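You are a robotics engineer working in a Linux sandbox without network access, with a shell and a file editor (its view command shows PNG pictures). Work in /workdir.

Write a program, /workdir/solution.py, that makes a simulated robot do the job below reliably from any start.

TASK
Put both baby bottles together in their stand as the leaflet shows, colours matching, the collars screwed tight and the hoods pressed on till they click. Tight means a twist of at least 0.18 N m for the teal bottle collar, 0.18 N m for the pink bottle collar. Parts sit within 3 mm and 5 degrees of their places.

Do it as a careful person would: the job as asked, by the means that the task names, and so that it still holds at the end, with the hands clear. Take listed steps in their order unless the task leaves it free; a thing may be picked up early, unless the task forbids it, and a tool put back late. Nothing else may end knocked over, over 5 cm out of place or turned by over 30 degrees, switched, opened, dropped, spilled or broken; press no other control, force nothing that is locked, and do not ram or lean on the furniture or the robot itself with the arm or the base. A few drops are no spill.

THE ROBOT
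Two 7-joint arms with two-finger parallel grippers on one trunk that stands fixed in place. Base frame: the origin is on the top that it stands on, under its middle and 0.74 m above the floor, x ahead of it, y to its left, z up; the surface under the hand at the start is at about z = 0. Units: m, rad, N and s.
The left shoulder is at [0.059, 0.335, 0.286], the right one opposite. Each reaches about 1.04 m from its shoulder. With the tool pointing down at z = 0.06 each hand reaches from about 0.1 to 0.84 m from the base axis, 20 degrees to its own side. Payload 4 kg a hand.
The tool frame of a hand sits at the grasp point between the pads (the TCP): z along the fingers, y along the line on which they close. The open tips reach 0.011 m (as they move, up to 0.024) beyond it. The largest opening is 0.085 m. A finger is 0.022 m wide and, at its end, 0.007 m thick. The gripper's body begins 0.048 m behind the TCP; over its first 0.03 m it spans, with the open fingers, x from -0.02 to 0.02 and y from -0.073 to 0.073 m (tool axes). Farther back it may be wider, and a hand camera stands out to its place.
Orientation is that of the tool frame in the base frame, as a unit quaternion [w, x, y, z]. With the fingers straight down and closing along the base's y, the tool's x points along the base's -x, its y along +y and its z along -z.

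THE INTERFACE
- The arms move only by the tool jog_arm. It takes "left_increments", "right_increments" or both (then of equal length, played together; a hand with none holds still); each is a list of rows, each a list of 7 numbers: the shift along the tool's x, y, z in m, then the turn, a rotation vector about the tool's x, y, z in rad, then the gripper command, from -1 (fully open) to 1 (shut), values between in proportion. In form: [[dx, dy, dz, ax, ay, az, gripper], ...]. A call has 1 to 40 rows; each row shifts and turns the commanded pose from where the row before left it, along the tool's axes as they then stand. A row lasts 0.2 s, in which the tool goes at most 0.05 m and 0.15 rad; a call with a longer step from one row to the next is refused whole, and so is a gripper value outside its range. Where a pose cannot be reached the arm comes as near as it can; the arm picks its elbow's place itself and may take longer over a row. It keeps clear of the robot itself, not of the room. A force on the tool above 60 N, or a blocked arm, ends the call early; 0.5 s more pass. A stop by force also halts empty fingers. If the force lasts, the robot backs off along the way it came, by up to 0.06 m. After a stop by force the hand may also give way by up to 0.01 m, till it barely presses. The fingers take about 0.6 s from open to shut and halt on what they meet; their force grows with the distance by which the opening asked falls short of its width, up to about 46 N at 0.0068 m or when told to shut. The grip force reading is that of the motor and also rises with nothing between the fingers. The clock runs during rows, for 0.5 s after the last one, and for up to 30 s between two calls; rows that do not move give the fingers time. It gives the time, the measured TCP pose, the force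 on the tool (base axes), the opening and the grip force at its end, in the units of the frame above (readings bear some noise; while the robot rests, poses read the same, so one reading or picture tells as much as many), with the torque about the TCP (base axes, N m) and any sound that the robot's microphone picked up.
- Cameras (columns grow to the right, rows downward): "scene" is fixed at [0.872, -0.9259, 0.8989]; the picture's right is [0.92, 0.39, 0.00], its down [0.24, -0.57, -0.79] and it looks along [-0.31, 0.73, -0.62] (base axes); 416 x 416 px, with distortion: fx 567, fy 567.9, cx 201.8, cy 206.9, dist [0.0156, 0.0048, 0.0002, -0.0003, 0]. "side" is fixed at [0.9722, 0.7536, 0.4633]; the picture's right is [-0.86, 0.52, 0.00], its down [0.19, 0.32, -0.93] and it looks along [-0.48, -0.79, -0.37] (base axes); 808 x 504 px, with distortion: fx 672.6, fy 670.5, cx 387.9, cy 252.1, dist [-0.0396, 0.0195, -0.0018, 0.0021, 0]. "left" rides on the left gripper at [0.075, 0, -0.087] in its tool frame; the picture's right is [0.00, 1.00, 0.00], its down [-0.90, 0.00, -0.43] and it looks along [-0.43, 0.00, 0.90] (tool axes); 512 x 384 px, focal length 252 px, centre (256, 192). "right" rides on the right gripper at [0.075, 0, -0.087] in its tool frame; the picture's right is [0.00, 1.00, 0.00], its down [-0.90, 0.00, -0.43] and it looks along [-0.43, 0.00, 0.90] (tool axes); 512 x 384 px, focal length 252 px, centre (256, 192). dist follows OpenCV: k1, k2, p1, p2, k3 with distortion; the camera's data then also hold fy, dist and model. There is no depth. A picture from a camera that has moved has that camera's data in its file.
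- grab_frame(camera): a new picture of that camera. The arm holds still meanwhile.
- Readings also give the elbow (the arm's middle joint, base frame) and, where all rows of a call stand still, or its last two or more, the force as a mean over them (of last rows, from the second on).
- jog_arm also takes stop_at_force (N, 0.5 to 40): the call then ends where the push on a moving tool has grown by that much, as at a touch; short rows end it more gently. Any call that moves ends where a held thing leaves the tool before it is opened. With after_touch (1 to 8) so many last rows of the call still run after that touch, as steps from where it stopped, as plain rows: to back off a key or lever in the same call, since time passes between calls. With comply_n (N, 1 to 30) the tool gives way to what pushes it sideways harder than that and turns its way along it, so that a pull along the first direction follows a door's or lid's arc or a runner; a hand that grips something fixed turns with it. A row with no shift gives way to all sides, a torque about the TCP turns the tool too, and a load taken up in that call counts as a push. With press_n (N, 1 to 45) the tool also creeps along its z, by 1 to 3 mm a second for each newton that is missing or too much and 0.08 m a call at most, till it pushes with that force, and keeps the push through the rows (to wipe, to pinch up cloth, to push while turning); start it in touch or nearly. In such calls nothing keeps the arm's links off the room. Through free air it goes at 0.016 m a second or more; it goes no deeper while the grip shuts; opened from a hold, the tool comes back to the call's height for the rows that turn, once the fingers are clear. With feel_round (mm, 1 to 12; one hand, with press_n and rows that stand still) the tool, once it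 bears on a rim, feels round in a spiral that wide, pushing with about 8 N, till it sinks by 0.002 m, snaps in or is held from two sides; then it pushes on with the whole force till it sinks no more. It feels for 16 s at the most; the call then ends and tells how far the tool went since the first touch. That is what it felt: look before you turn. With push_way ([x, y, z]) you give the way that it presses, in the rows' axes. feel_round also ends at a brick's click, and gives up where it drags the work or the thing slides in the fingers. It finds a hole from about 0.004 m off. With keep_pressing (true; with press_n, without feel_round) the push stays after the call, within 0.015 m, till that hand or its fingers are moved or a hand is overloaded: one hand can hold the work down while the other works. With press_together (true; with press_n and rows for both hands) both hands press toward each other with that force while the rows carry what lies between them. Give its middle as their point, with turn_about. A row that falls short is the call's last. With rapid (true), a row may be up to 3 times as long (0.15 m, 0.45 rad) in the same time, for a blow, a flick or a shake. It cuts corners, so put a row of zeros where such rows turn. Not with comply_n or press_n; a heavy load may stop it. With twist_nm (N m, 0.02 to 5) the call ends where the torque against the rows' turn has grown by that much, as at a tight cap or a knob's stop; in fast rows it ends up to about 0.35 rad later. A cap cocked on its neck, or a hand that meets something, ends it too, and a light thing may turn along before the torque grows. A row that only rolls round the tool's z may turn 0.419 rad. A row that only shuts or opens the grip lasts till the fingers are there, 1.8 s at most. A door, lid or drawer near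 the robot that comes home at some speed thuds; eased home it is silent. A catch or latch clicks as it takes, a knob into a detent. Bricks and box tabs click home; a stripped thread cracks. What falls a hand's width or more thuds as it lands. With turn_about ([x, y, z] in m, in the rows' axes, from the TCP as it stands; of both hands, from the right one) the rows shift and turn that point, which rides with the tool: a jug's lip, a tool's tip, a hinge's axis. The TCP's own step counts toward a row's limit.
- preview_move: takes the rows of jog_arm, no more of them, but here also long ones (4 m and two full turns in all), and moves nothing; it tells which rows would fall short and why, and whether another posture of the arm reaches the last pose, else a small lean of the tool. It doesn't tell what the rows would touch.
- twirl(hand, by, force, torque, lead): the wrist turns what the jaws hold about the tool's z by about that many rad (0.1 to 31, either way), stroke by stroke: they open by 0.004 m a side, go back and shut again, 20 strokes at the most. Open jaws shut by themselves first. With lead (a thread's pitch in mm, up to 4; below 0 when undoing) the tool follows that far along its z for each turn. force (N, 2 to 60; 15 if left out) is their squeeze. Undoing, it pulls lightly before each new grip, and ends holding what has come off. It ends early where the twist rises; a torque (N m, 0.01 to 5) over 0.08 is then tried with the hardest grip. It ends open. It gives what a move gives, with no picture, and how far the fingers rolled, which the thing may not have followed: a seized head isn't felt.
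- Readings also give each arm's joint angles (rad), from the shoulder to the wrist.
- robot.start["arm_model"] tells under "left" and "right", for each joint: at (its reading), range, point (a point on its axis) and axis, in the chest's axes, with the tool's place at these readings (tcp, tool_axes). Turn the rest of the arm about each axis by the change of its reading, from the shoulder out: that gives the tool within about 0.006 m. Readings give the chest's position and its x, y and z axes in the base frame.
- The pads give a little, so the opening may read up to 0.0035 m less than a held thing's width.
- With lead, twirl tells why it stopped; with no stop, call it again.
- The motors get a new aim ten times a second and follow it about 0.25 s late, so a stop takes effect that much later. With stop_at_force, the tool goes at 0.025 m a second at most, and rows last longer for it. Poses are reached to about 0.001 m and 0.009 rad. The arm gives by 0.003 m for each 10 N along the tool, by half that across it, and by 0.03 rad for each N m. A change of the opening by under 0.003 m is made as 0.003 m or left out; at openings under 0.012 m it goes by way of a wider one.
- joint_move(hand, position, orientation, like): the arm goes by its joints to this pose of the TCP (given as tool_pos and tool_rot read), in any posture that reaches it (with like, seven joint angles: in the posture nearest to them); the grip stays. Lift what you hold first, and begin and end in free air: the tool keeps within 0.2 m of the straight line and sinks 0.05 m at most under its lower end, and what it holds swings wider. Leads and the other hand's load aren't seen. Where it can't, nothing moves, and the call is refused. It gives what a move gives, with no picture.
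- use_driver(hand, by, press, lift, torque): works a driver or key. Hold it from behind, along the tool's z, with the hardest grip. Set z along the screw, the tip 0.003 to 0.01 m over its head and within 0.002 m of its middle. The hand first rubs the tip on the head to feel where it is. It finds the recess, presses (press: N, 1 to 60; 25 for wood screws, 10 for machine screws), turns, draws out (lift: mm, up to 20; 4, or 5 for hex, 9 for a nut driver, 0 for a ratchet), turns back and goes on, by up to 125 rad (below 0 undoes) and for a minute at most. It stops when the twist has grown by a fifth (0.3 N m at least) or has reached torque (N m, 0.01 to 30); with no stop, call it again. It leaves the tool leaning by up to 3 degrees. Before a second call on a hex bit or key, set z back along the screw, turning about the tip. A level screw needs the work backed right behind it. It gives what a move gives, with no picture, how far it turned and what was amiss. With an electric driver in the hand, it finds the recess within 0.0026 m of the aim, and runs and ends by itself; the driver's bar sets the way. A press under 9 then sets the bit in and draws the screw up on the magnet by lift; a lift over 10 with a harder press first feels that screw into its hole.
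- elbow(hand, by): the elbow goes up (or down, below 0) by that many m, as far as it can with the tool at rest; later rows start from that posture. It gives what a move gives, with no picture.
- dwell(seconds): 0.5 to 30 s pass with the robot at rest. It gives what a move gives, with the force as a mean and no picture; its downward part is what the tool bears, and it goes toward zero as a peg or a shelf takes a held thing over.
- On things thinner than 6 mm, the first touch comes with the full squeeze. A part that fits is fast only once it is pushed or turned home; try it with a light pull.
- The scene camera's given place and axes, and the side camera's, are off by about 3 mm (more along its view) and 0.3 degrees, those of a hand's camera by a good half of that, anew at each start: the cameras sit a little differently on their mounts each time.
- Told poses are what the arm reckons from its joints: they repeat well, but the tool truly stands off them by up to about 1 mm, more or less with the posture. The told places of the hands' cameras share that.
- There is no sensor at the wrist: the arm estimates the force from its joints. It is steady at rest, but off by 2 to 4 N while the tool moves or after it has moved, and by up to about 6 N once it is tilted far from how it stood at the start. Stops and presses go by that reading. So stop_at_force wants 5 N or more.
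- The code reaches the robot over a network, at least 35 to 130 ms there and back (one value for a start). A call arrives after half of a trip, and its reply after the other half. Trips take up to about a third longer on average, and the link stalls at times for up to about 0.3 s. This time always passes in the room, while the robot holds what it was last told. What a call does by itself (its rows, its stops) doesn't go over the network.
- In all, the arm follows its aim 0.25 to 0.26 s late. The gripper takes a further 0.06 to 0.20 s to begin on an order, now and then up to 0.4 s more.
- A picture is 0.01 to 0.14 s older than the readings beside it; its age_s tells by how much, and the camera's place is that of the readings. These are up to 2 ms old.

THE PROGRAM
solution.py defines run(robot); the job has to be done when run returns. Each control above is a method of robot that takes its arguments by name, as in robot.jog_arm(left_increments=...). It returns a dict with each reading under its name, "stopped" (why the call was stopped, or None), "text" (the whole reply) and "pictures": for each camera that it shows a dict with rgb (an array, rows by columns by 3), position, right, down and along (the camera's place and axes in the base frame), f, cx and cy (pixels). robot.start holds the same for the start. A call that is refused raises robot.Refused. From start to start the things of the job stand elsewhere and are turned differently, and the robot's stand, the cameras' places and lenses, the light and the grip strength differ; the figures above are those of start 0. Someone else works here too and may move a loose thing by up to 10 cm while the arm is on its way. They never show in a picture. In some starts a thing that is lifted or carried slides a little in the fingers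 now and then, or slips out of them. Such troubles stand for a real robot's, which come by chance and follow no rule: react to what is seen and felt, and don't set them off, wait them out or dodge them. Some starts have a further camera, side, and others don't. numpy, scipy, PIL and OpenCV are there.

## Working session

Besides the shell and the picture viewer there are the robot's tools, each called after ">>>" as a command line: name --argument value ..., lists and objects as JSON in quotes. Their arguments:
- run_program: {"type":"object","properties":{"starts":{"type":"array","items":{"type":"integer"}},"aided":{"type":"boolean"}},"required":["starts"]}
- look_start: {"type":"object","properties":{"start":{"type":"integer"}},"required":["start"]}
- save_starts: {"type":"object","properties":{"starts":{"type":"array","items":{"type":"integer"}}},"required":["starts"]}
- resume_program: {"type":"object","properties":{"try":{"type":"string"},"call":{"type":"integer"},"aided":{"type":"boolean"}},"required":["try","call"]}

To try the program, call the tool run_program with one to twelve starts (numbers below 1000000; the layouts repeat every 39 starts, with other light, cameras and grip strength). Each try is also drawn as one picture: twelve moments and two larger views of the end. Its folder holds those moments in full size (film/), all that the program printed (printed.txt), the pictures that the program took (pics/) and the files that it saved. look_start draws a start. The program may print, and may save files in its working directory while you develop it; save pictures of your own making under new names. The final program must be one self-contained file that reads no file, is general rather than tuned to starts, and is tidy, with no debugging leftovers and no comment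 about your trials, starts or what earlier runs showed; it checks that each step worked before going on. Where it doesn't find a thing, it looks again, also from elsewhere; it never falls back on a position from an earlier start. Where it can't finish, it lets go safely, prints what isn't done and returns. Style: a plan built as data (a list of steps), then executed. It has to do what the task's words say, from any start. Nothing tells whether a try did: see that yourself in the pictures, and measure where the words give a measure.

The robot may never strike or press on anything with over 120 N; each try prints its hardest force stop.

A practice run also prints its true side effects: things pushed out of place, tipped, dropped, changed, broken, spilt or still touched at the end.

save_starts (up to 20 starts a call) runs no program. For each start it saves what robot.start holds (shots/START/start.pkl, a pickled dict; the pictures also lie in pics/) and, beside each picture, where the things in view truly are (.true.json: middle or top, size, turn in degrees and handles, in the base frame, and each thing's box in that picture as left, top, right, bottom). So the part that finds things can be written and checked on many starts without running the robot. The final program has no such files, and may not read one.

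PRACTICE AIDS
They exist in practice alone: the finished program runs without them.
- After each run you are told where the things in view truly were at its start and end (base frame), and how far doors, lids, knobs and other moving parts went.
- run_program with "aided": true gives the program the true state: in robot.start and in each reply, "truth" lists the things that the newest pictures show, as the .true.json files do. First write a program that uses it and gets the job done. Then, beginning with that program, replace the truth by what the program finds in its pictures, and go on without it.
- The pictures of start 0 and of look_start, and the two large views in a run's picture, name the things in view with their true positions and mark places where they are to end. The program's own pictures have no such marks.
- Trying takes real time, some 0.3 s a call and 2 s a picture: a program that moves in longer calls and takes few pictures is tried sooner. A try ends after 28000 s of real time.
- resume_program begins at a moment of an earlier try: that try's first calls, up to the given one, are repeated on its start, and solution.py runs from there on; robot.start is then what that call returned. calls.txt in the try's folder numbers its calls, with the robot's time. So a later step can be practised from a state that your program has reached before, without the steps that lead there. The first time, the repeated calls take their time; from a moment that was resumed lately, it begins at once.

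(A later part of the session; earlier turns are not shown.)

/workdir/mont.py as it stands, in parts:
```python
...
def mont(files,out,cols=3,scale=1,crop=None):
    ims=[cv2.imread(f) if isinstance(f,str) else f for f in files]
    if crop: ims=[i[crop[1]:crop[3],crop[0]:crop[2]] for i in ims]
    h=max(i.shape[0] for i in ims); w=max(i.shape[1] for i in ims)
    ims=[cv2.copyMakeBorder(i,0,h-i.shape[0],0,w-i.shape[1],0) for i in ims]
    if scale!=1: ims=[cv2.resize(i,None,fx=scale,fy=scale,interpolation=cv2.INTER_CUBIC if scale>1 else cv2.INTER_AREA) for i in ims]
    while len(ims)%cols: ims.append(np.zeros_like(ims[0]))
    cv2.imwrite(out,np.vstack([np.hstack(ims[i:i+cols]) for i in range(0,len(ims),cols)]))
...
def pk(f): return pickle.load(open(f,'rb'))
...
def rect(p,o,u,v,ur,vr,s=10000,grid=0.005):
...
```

>>> run_program --starts '[13]'

```text
start 13: the program ran to its end; ended at 41 s after 49 calls; force stops 0; side effects: none; picture: runs/009_start13/film.png
truly, at the start (base frame, m): bottle stand middle [0.479, -0.103, 0.015], turned 139.0 degrees; teal baby bottle middle [0.443, -0.34, 0.058], turned 78.0 degrees; bottle vent middle [0.414, -0.43, 0.063], turned 78.0 degrees; bottle nipple middle [0.639, -0.397, 0.03], turned 108.0 degrees; pink baby bottle middle [0.489, 0.21, 0.058], turned -147.0 degrees; bottle vent middle [0.413, 0.183, 0.063], turned 93.0 degrees; bottle nipple middle [0.511, 0.059, 0.03], turned -30.0 degrees; teal bottle collar middle [0.527, -0.316, 0.02], turned -133.0 degrees; teal bottle hood middle [0.593, -0.471, 0.034], turned 163.0 degrees; pink bottle collar middle [0.631, 0.068, 0.02], turned 27.0 degrees; pink bottle hood middle [0.415, 0.054, 0.034], turned 79.0 degrees; baby bottle leaflet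 middle [0.214, 0.0, 0.133], turned 86.0 degrees; right bottle parts board middle [0.501, 0.136, 0.041], turned 93.0 degrees; left bottle parts board middle [0.507, -0.399, 0.041], turned 78.0 degrees; orange t-shirt middle [0.333, 0.392, 0.033], its own corners (two of the hem, then the upper outer ends) [[0.388, 0.423, 0.006], [0.377, 0.357, 0.006], [0.352, 0.308, 0.008], [0.305, 0.416, 0.005]], the middle of its top edge [0.333, 0.33, 0.031], 21% lying open; small laundry bin middle [0.345, 0.385, 0.038], turned 90.0 degrees
truly, at the end (base frame, m): bottle stand middle [0.479, -0.103, 0.015], turned 139.0 degrees; teal baby bottle middle [0.443, -0.34, 0.058], turned 78.0 degrees; bottle vent middle [0.414, -0.43, 0.063], turned 78.0 degrees; bottle nipple middle [0.639, -0.397, 0.03], turned 108.0 degrees; pink baby bottle middle [0.489, 0.21, 0.058], turned -147.0 degrees; bottle vent middle [0.413, 0.183, 0.063], turned 93.0 degrees; bottle nipple middle [0.511, 0.059, 0.03], turned -30.0 degrees; teal bottle collar middle [0.527, -0.316, 0.02], turned -133.0 degrees; teal bottle hood middle [0.593, -0.471, 0.034], turned 163.0 degrees; pink bottle collar middle [0.631, 0.068, 0.02], turned 27.0 degrees; pink bottle hood middle [0.415, 0.054, 0.034], turned 79.0 degrees; right bottle parts board middle [0.501, 0.136, 0.041], turned 93.0 degrees; small laundry bin middle [0.345, 0.385, 0.038], turned 90.0 degrees; orange t-shirt middle [0.333, 0.392, 0.033], its own corners (two of the hem, then the upper outer ends) [[0.388, 0.423, 0.006], [0.377, 0.357, 0.006], [0.352, 0.308, 0.008], [0.305, 0.416, 0.005]], the middle of its top edge [0.333, 0.33, 0.031], 21% lying open; left bottle parts board middle [0.507, -0.399, 0.041], turned 78.0 degrees; baby bottle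 leaflet middle [0.214, 0.0, 0.133], turned 86.0 degrees
  move err right [-0.0003 -0.1353  0.0079] 2.072
  move err left [-0.0094  0.026   0.0043] 0.287
f 0.085 0.0853
f 0.055 0.0552
f 0.03 0.0304
f 0.0 0.0
s 0.085 0.0853
s 0.055 0.0552
s 0.03 0.0304
s 0.0 0.0
[ 0.5  0.2 -0.2] [ 0.4  0.2 -0.4] [ 0.4  0.2 -0.4] [ 0.4  0.2 -0.4] 24.2
[ 0.2 -0.1 -0.2] [ 0.7  0.1 -0.2] [ 0.7  0.1 -0.2] [ 0.7  0.1 -0.2] 27.8
[ 0.9 -0.4 -0.7] [ 0.9 -0.3 -0.3] [ 0.9 -0.4 -0.3] [ 0.9 -0.3 -0.4] 31.1
[ 0.2 -0.9 -0.4] [ 0.2 -0.9 -0.4] [ 0.2 -0.9 -0.4] [ 0.2 -0.9 -0.4] 34.2
[ 1.2 -0.2 -0.3] [ 1.2 -0.4 -0.3] [ 1.2 -0.4 -0.3] [ 1.2 -0.4 -0.3] 37.2
[ 0.3 -0.9 -1.3] [ 1.  -0.6  0. ] [ 0.9 -0.6 -0.1] [ 0.9 -0.6 -0.1] 40.9
```

```bash
cd /workdir; python3 -c "
from mont import *
def R(n,ur,vr,s,g):
    d=pk(f'runs/009_start13/{n}.pkl'); o=np.array(d['read']['left_tool_pos'])
    return rect(d['pic'],o,[1,0,0],[0,0,1],ur,vr,s,g)
mont([R(n,(-.1,.1),(-.03,.16),2700,0.01) for n in ['f85','f55','f0']]+[R('s85',(-.12,.08),(-.03,.16),2700,0.01),R('s85',(-.2,.2),(-.03,.35),1350,0.02),R('f30',(-.2,.2),(-.03,.35),1350,0.02)],'tmp/a.png',3)
"
```

```text
(no output)
```

View /workdir/tmp/a.png

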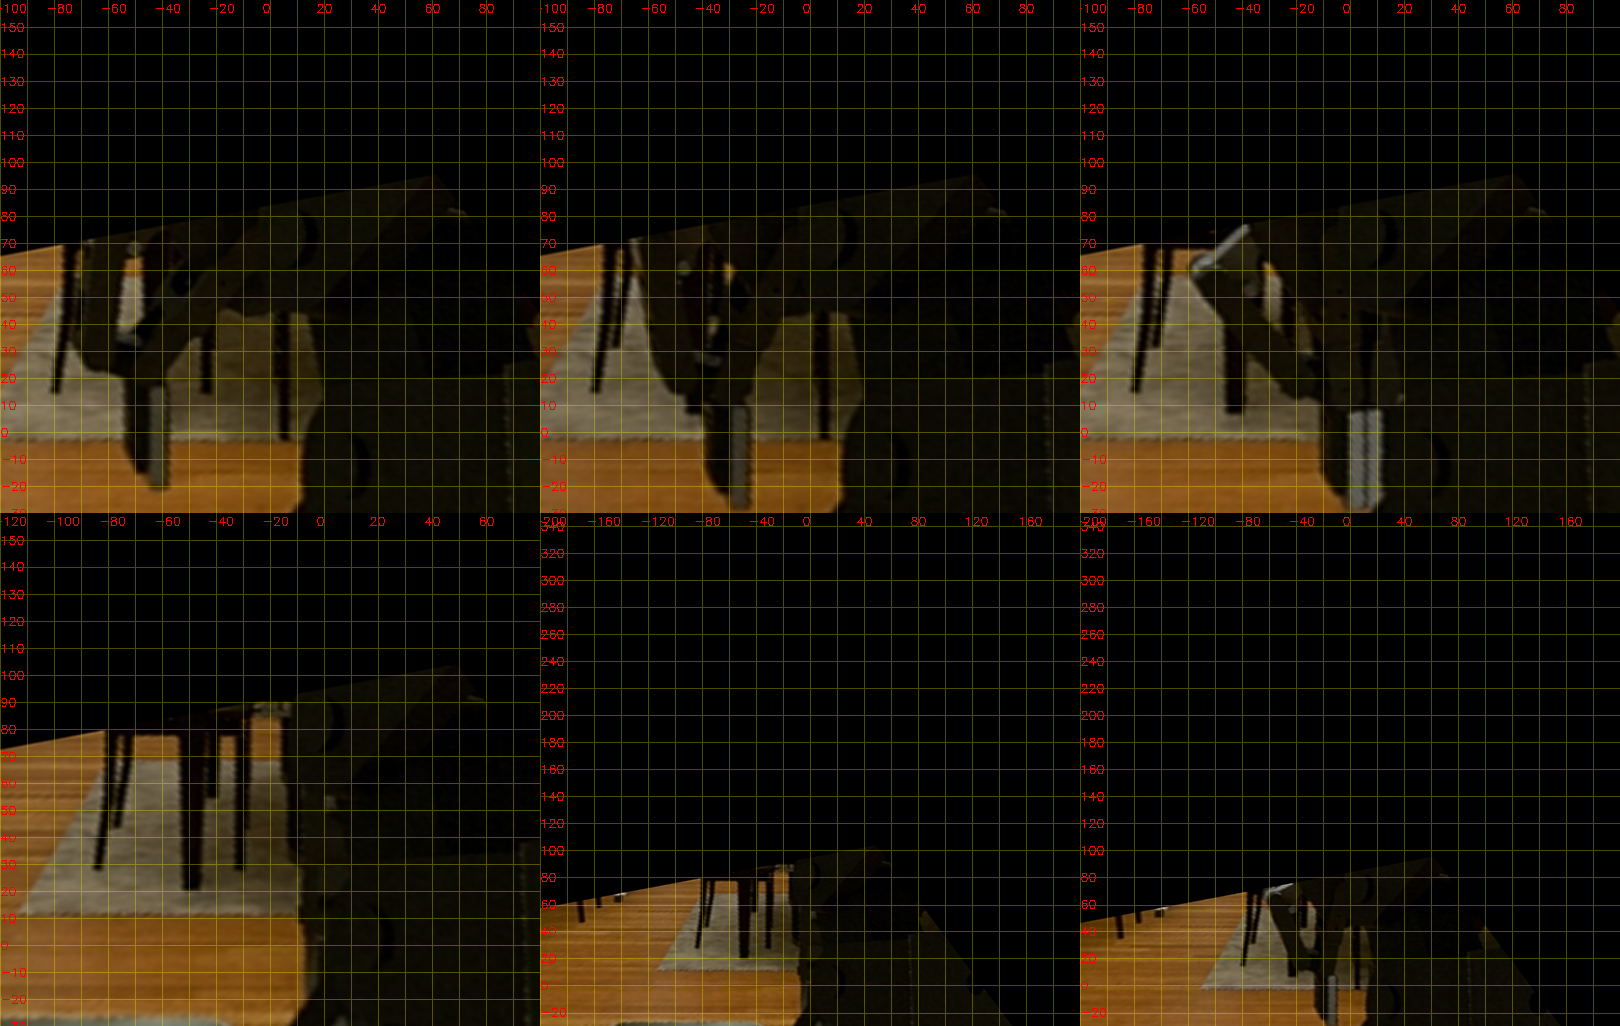

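```bash
cd /workdir
mkdir -p src dev && cat > src/a_geometry.py <<'EOF'
"""Assemble two baby bottles in their stand: bottles, vents, nipples, collars, hoods.

Every part is a body of revolution. The hand cameras find it by its colour and fit its
outline, a small planner picks a grasp that is clear of everything else, and each step
of the plan is checked by sight, feel or sound before the next one begins.
"""
from dataclasses import dataclass, field

import cv2
import numpy as np
from scipy.spatial.transform import Rotation

UP = np.array([0.0, 0.0, 1.0])
MM = 0.001


# ---------------------------------------------------------------- geometry

def unit(v):
    v = np.asarray(v, float)
    return v / max(np.linalg.norm(v), 1e-12)


def turn(vector):
    """The rotation matrix of a rotation vector."""
    return cv2.Rodrigues(np.asarray(vector, float))[0]


def turn_vector(matrix):
    return Rotation.from_matrix(matrix).as_rotvec()


def angle_between(a, b):
    return float(np.arccos(np.clip(unit(a) @ unit(b), -1, 1)))


def swing(a, b):
    """The rotation vector of the shortest turn from direction a to direction b."""
    axis = np.cross(a, b)
    if np.linalg.norm(axis) < 1e-9:
        axis = np.cross(a, np.roll(np.abs(a), 1) + [0.1, 0.0, 0.0])
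    return unit(axis) * angle_between(a, b)


def frame(position=(0, 0, 0), rotation=np.eye(3)):
    pose = np.eye(4)
    pose[:3, :3], pose[:3, 3] = rotation, position
    return pose


def inverse(pose):
    return frame(-pose[:3, :3].T @ pose[:3, 3], pose[:3, :3].T)


def carry(pose, points):
    """Points given in a frame, expressed in that frame's parent."""
    return np.asarray(points) @ pose[:3, :3].T + pose[:3, 3]


def shifted(pose, shift):
    return frame(pose[:3, 3] + shift, pose[:3, :3])


def backed(pose, distance):
    """A tool pose drawn back along its own fingers."""
    return shifted(pose, -distance * pose[:3, 2])


def standing(foot, axis=UP):
    """The pose of a body of revolution with its foot and axis as given."""
    return frame(foot, turn(swing(UP, unit(axis))))


def tool_pose(position, yaw, lean=(0, 0, 0)):
    """Fingers down, turned by yaw about the vertical, then leant by a rotation vector."""
    return frame(position, turn(lean) @ turn(UP * yaw) @ np.diag([-1.0, 1.0, -1.0]))


def yaw_and_lean(pose):
    lean = swing(-UP, pose[:3, 2])
    side = turn(-lean) @ pose[:3, 1]
    return float(np.arctan2(-side[0], side[1])), lean


def wrapped(angle):
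    return (angle + np.pi) % (2 * np.pi) - np.pi
EOF
cat > src/f_arm.py <<'EOF'
# ---------------------------------------------------------------- the arms

class Chain:
    """The kinematics of one arm, to foresee where its joints and links will go."""

    def __init__(self, model, chest):
        self.zero = np.array(model["at"])
        self.limits = np.array(model["range"])
        self.points = carry(chest, model["point"])
        self.axes = np.array([unit(axis) for axis in model["axis"]]) @ chest[:3, :3].T
        self.tool = chest @ frame(model["tcp"], np.array(model["tool_axes"]).T)

    def forward(self, joints):
        """The tool's pose, and a point on and the direction of each joint's axis."""
        moved, points, axes = np.eye(4), np.empty((7, 3)), np.empty((7, 3))
        for i, change in enumerate(joints - self.zero):
            points[i], axes[i] = carry(moved, self.points[i]), moved[:3, :3] @ self.axes[i]
            rotation = turn(self.axes[i] * change)
            moved = moved @ frame(self.points[i] - rotation @ self.points[i], rotation)
        return moved @ self.tool, points, axes

    def follow(self, joints, poses):
        """The joint angles along a path, or None where the arm can't keep to it."""
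        trail = []
        for pose in poses:
            for _ in range(6):
                tool, points, axes = self.forward(joints)
                spin = cv2.Rodrigues(pose[:3, :3] @ tool[:3, :3].T)[0].ravel()
                error = np.r_[pose[:3, 3] - tool[:3, 3], spin]
                if np.abs(error).max() < 0.004:
                    break
                jacobian = np.vstack([np.cross(axes, tool[:3, 3] - points).T, axes.T])
                step = np.linalg.solve(jacobian @ jacobian.T + 1e-4 * np.eye(6), error)
                joints = joints + jacobian.T @ step
            else:
                return None
            trail.append(joints)
        return np.array(trail)

    def slack(self, joints):
        """How far the nearest joint is from the end of its range."""
        return float(np.minimum(joints - self.limits[:, 0], self.limits[:, 1] - joints).min())


def glide(start, goal, laps=0, stride=0.045):
    """Poses one row apart from start to goal; laps adds full turns about the vertical."""
    (yaw, lean), (last_yaw, last_lean) = yaw_and_lean(start), yaw_and_lean(goal)
    spin = wrapped(last_yaw - yaw) + 2 * np.pi * laps
    shift = goal[:3, 3] - start[:3, 3]
    rotation = np.hypot(spin, np.linalg.norm(last_lean - lean))
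    rotation += 0.5 * min(abs(spin), np.linalg.norm(last_lean - lean))
    count = max(1, int(np.ceil(max(np.linalg.norm(shift) / stride, rotation / 0.14))))
    return [tool_pose(start[:3, 3] + shift * s, yaw + spin * s, lean + (last_lean - lean) * s)
            for s in np.arange(1, count + 1) / count]


class Arm:
    """One arm: its latest readings and the pose and opening that it was last told."""

    def __init__(self, rig, side):
        self.rig, self.side = rig, side
        start = rig.robot.start
        chest = frame(start["chest position"], np.array(start["chest axes"]).T)
        self.chain = Chain(start["arm_model"][side], chest)
        self.told = self.pose
        self.asked = self.width

    def reading(self, name):
        return np.array(self.rig.reply[f"{self.side}_{name}"])

    @property
    def pose(self):
        w, x, y, z = self.reading("tool_rot")
        return frame(self.reading("tool_pos"), Rotation.from_quat([x, y, z, w]).as_matrix())

    @property
    def width(self):
        return float(self.reading("grip_width"))

    @property
    def joints(self):
        return self.reading("joint angles")

    def rows(self, poses):
        grip = float(np.clip(1 - 2 * self.asked / FULL_OPENING, -1, 1))
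        rows = []
        for before, after in zip([self.told] + poses, poses):
            step = inverse(before) @ after
            rows.append([*map(float, step[:3, 3]), *map(float, turn_vector(step[:3, :3])), grip])
        return rows

    def go(self, poses, **options):
        return self.rig.play({self: poses}, **options)

    def open_to(self, width):
        self.asked = width
        return self.go([self.told])


class Rig:
    """The robot's two arms behind one stream of replies."""

    def __init__(self, robot):
        self.robot, self.reply = robot, robot.start
        self.arms = {side: Arm(self, side) for side in ("left", "right")}

    def play(self, paths, **options):
        """Take arms through their poses together; returns why that stopped, or None."""
        count = max(len(poses) for poses in paths.values())
        paths = {arm: poses + poses[-1:] * (count - len(poses)) for arm, poses in paths.items()}
        for first in range(0, count, 40):
            parts = {arm: poses[first:first + 40] for arm, poses in paths.items()}
            rows = {f"{arm.side}_increments": arm.rows(poses) for arm, poses in parts.items()}
            self.reply = self.robot.jog_arm(**rows, **options)
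            for arm, poses in parts.items():
                arm.told = arm.pose if self.reply["stopped"] else poses[-1]
            if self.reply["stopped"]:
                break
        return self.reply["stopped"]
EOF
cat > dev/survey_data.py <<'EOF'
import pickle
FULL_OPENING=0.085
SURVEY=[(0.42,0,0),(0.60,0,0),(0.55,0,0.5),(0.54,0,1),(0.36,0,1)]
def run(robot):
    rig=Rig(robot); L,R=rig.arms['left'],rig.arms['right']
    out=[]; log=[]
    def play(P):
        pred={a:a.chain.follow(a.joints,p) for a,p in P.items()}; q0={a:a.joints for a in P}
        s=rig.play({a:p+p[-1:] for a,p in P.items()})
        for a in P:
            log.append((a.side,q0[a],P[a],a.joints,a.pose))
            e=np.linalg.norm(a.pose[:3,3]-a.told[:3,3])
            if s or e>0.003: print(a.side,s,e)
    play({a:glide(a.told,shifted(a.told,UP*(0.33-a.told[2,3]))) for a in(L,R)})
    for x,_,k in SURVEY:
        play({a:glide(a.told,tool_pose([x,y,0.33],s*k*3.1)) for a,y,s in((L,0.22,1),(R,-0.26,-1))})
        for a in(L,R):
            r=robot.grab_frame(camera=a.side)
            out.append(dict(side=a.side,pic=r['pictures'][a.side],pose=a.pose,width=a.width,truth=r.get('truth')))
    pickle.dump(dict(views=out,log=log,model=robot.start['arm_model']),open('survey.pkl','wb'))
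EOF
cat > dev/grip_data.py <<'EOF'
import pickle
FULL_OPENING=0.085
def run(robot):
    rig=Rig(robot); L,R=rig.arms['left'],rig.arms['right']
    CAMP=np.array([0.075,0,-0.087]); CAMA=unit([-0.43,0,0.90])
    def Rcam(a,u):
        a=unit(a);u=unit(u-a*(a@u));d=-u;r=np.cross(d,a)
        return np.array([r,d,a]).T@np.array([[0,1,0],[-CAMA[2],0,CAMA[0]],CAMA])
    def go(a,T,laps=0):
        p=glide(a.told,T,laps); q=a.chain.follow(a.joints,p); s=a.go(p+p[-1:])
        print(a.side,s,np.round(a.pose[:3,3]-T[:3,3],4),a.joints,None if q is None else np.round(q[-1]-a.joints,2))
    def pic(c,n): pickle.dump({'pic':robot.grab_frame(camera=c)['pictures'][c],'read':rig.reply},open(n+'.pkl','wb'))
    show=np.array([0.5,0.15,0.27])
    Rr=Rcam([0,1,0],UP)
    go(L,tool_pose([0.45,0.3,0.3],0))
    go(R,tool_pose([0.5,-0.25,0.36],0))
    go(R,frame(show+[0,0,0.12]-Rr@(CAMP+CAMA*0.35),Rr))
    for yaw,tag in((np.pi/2,'f'),(0,'s')):
        go(L,tool_pose(show,yaw))
        for w in (0.085,0.055,0.03,0.0):
            L.open_to(w); pic('right','%s%d'%(tag,w*1000))
            if tag=='s': pic('left','own%d'%(w*1000))
EOF
cat src/a_geometry.py src/f_arm.py dev/grip_data.py > solution.py
```

```text
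(no output)
```

>>> run_program --starts '[0]' --aided true

```text
start 0: the program ran to its end; ended at 24 s after 25 calls; force stops 0; side effects: none; picture: runs/010_start0/film.png
truly, at the start (base frame, m): bottle stand middle [0.457, 0.046, 0.015], turned 135.0 degrees; teal baby bottle middle [0.359, -0.176, 0.058], turned -18.0 degrees; bottle vent middle [0.371, -0.316, 0.063], turned 85.0 degrees; bottle nipple middle [0.445, -0.157, 0.026], turned 178.0 degrees; pink baby bottle middle [0.45, 0.368, 0.058], turned -179.0 degrees; bottle vent middle [0.355, 0.345, 0.063], turned 90.0 degrees; bottle nipple middle [0.45, 0.292, 0.03], turned 95.0 degrees; teal bottle collar middle [0.529, -0.183, 0.02], turned 151.0 degrees; teal bottle hood middle [0.58, -0.281, 0.034], turned -124.0 degrees; pink bottle collar middle [0.529, 0.31, 0.02], turned 170.0 degrees; pink bottle hood middle [0.578, 0.215, 0.031], turned -131.0 degrees; right bottle parts board middle [0.439, 0.295, 0.041], turned 90.0 degrees; baby bottle leaflet middle [0.185, -0.025, 0.133], turned 89.0 degrees; left bottle parts board middle [0.46, -0.273, 0.041], turned 85.0 degrees; small laundry bin middle [0.295, 0.535, 0.038], turned 90.0 degrees; orange t-shirt middle [0.283, 0.542, 0.033], its own corners (two of the hem, then the upper outer ends) [[0.338, 0.573, 0.006], [0.327, 0.507, 0.006], [0.302, 0.458, 0.008], [0.255, 0.566, 0.005]], the middle of its top edge [0.283, 0.48, 0.031], 21% lying open
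truly, at the end (base frame, m): bottle stand middle [0.457, 0.046, 0.015], turned 135.0 degrees; teal baby bottle middle [0.359, -0.176, 0.058], turned -18.0 degrees; bottle vent middle [0.371, -0.316, 0.063], turned 85.0 degrees; bottle nipple middle [0.445, -0.157, 0.026], turned 178.0 degrees; pink baby bottle middle [0.45, 0.368, 0.058], turned -179.0 degrees; bottle vent middle [0.355, 0.345, 0.063], turned 90.0 degrees; bottle nipple middle [0.45, 0.292, 0.03], turned 95.0 degrees; teal bottle collar middle [0.529, -0.183, 0.02], turned 151.0 degrees; teal bottle hood middle [0.58, -0.281, 0.034], turned -124.0 degrees; pink bottle collar middle [0.529, 0.31, 0.02], turned 170.0 degrees; pink bottle hood middle [0.578, 0.215, 0.031], turned -131.0 degrees; right bottle parts board middle [0.439, 0.295, 0.041], turned 90.0 degrees; baby bottle leaflet middle [0.185, -0.025, 0.133], turned 89.0 degrees; left bottle parts board middle [0.46, -0.273, 0.041], turned 85.0 degrees
left None [ 0.0002  0.0006 -0.0003] [-0.34   0.253 -0.525  1.628  0.131  1.292  2.934] [ 0. -0.  0.  0. -0.  0.  0.]
right None [ 0.0001 -0.0001  0.    ] [-0.072  0.349 -0.374  1.286  0.122  1.531  2.855] [ 0.01 -0.01  0.01  0.01 -0.   -0.01  0.  ]
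right None [-0.0001 -0.0002 -0.0011] [-0.471  1.084 -0.583  1.855 -1.408  1.559  2.782] [-0.01  0.   -0.01 -0.    0.   -0.01 -0.01]
left None [ 0.0006 -0.0002 -0.0001] [ 0.222  0.447 -0.257  1.421  0.115  1.292  1.086] [-0.   -0.    0.    0.01 -0.   -0.    0.  ]
left None [ 0.0006  0.0004 -0.0003] [-0.007  0.504 -0.63   1.415  0.295  1.318  2.503] [ 0.01 -0.    0.01  0.   -0.   -0.    0.  ]
```

```bash
cd /workdir && cat src/a_geometry.py src/f_arm.py dev/survey_data.py > solution.py; python3 -c "
from mont import *
def R(n,ur,vr,s,g):
    d=pk(f'runs/010_start0/{n}.pkl'); o=np.array(d['read']['left_tool_pos'])
    p=d['pic']; p['rgb']=(255*(p['rgb']/255.)**0.6).astype(np.uint8)
    return rect(p,o,[1,0,0],[0,0,1],ur,vr,s,g)
mont([R(n,(-.1,.1),(-.03,.16),2700,0.01) for n in ['f85','f55','f0']]+[R('s85',(-.13,.07),(-.03,.16),2700,0.01),R('s85',(-.2,.2),(-.03,.35),1350,0.02),R('f30',(-.2,.2),(-.03,.35),1350,0.02)],'tmp/a.png',3)
"
```

```text
(no output)
```

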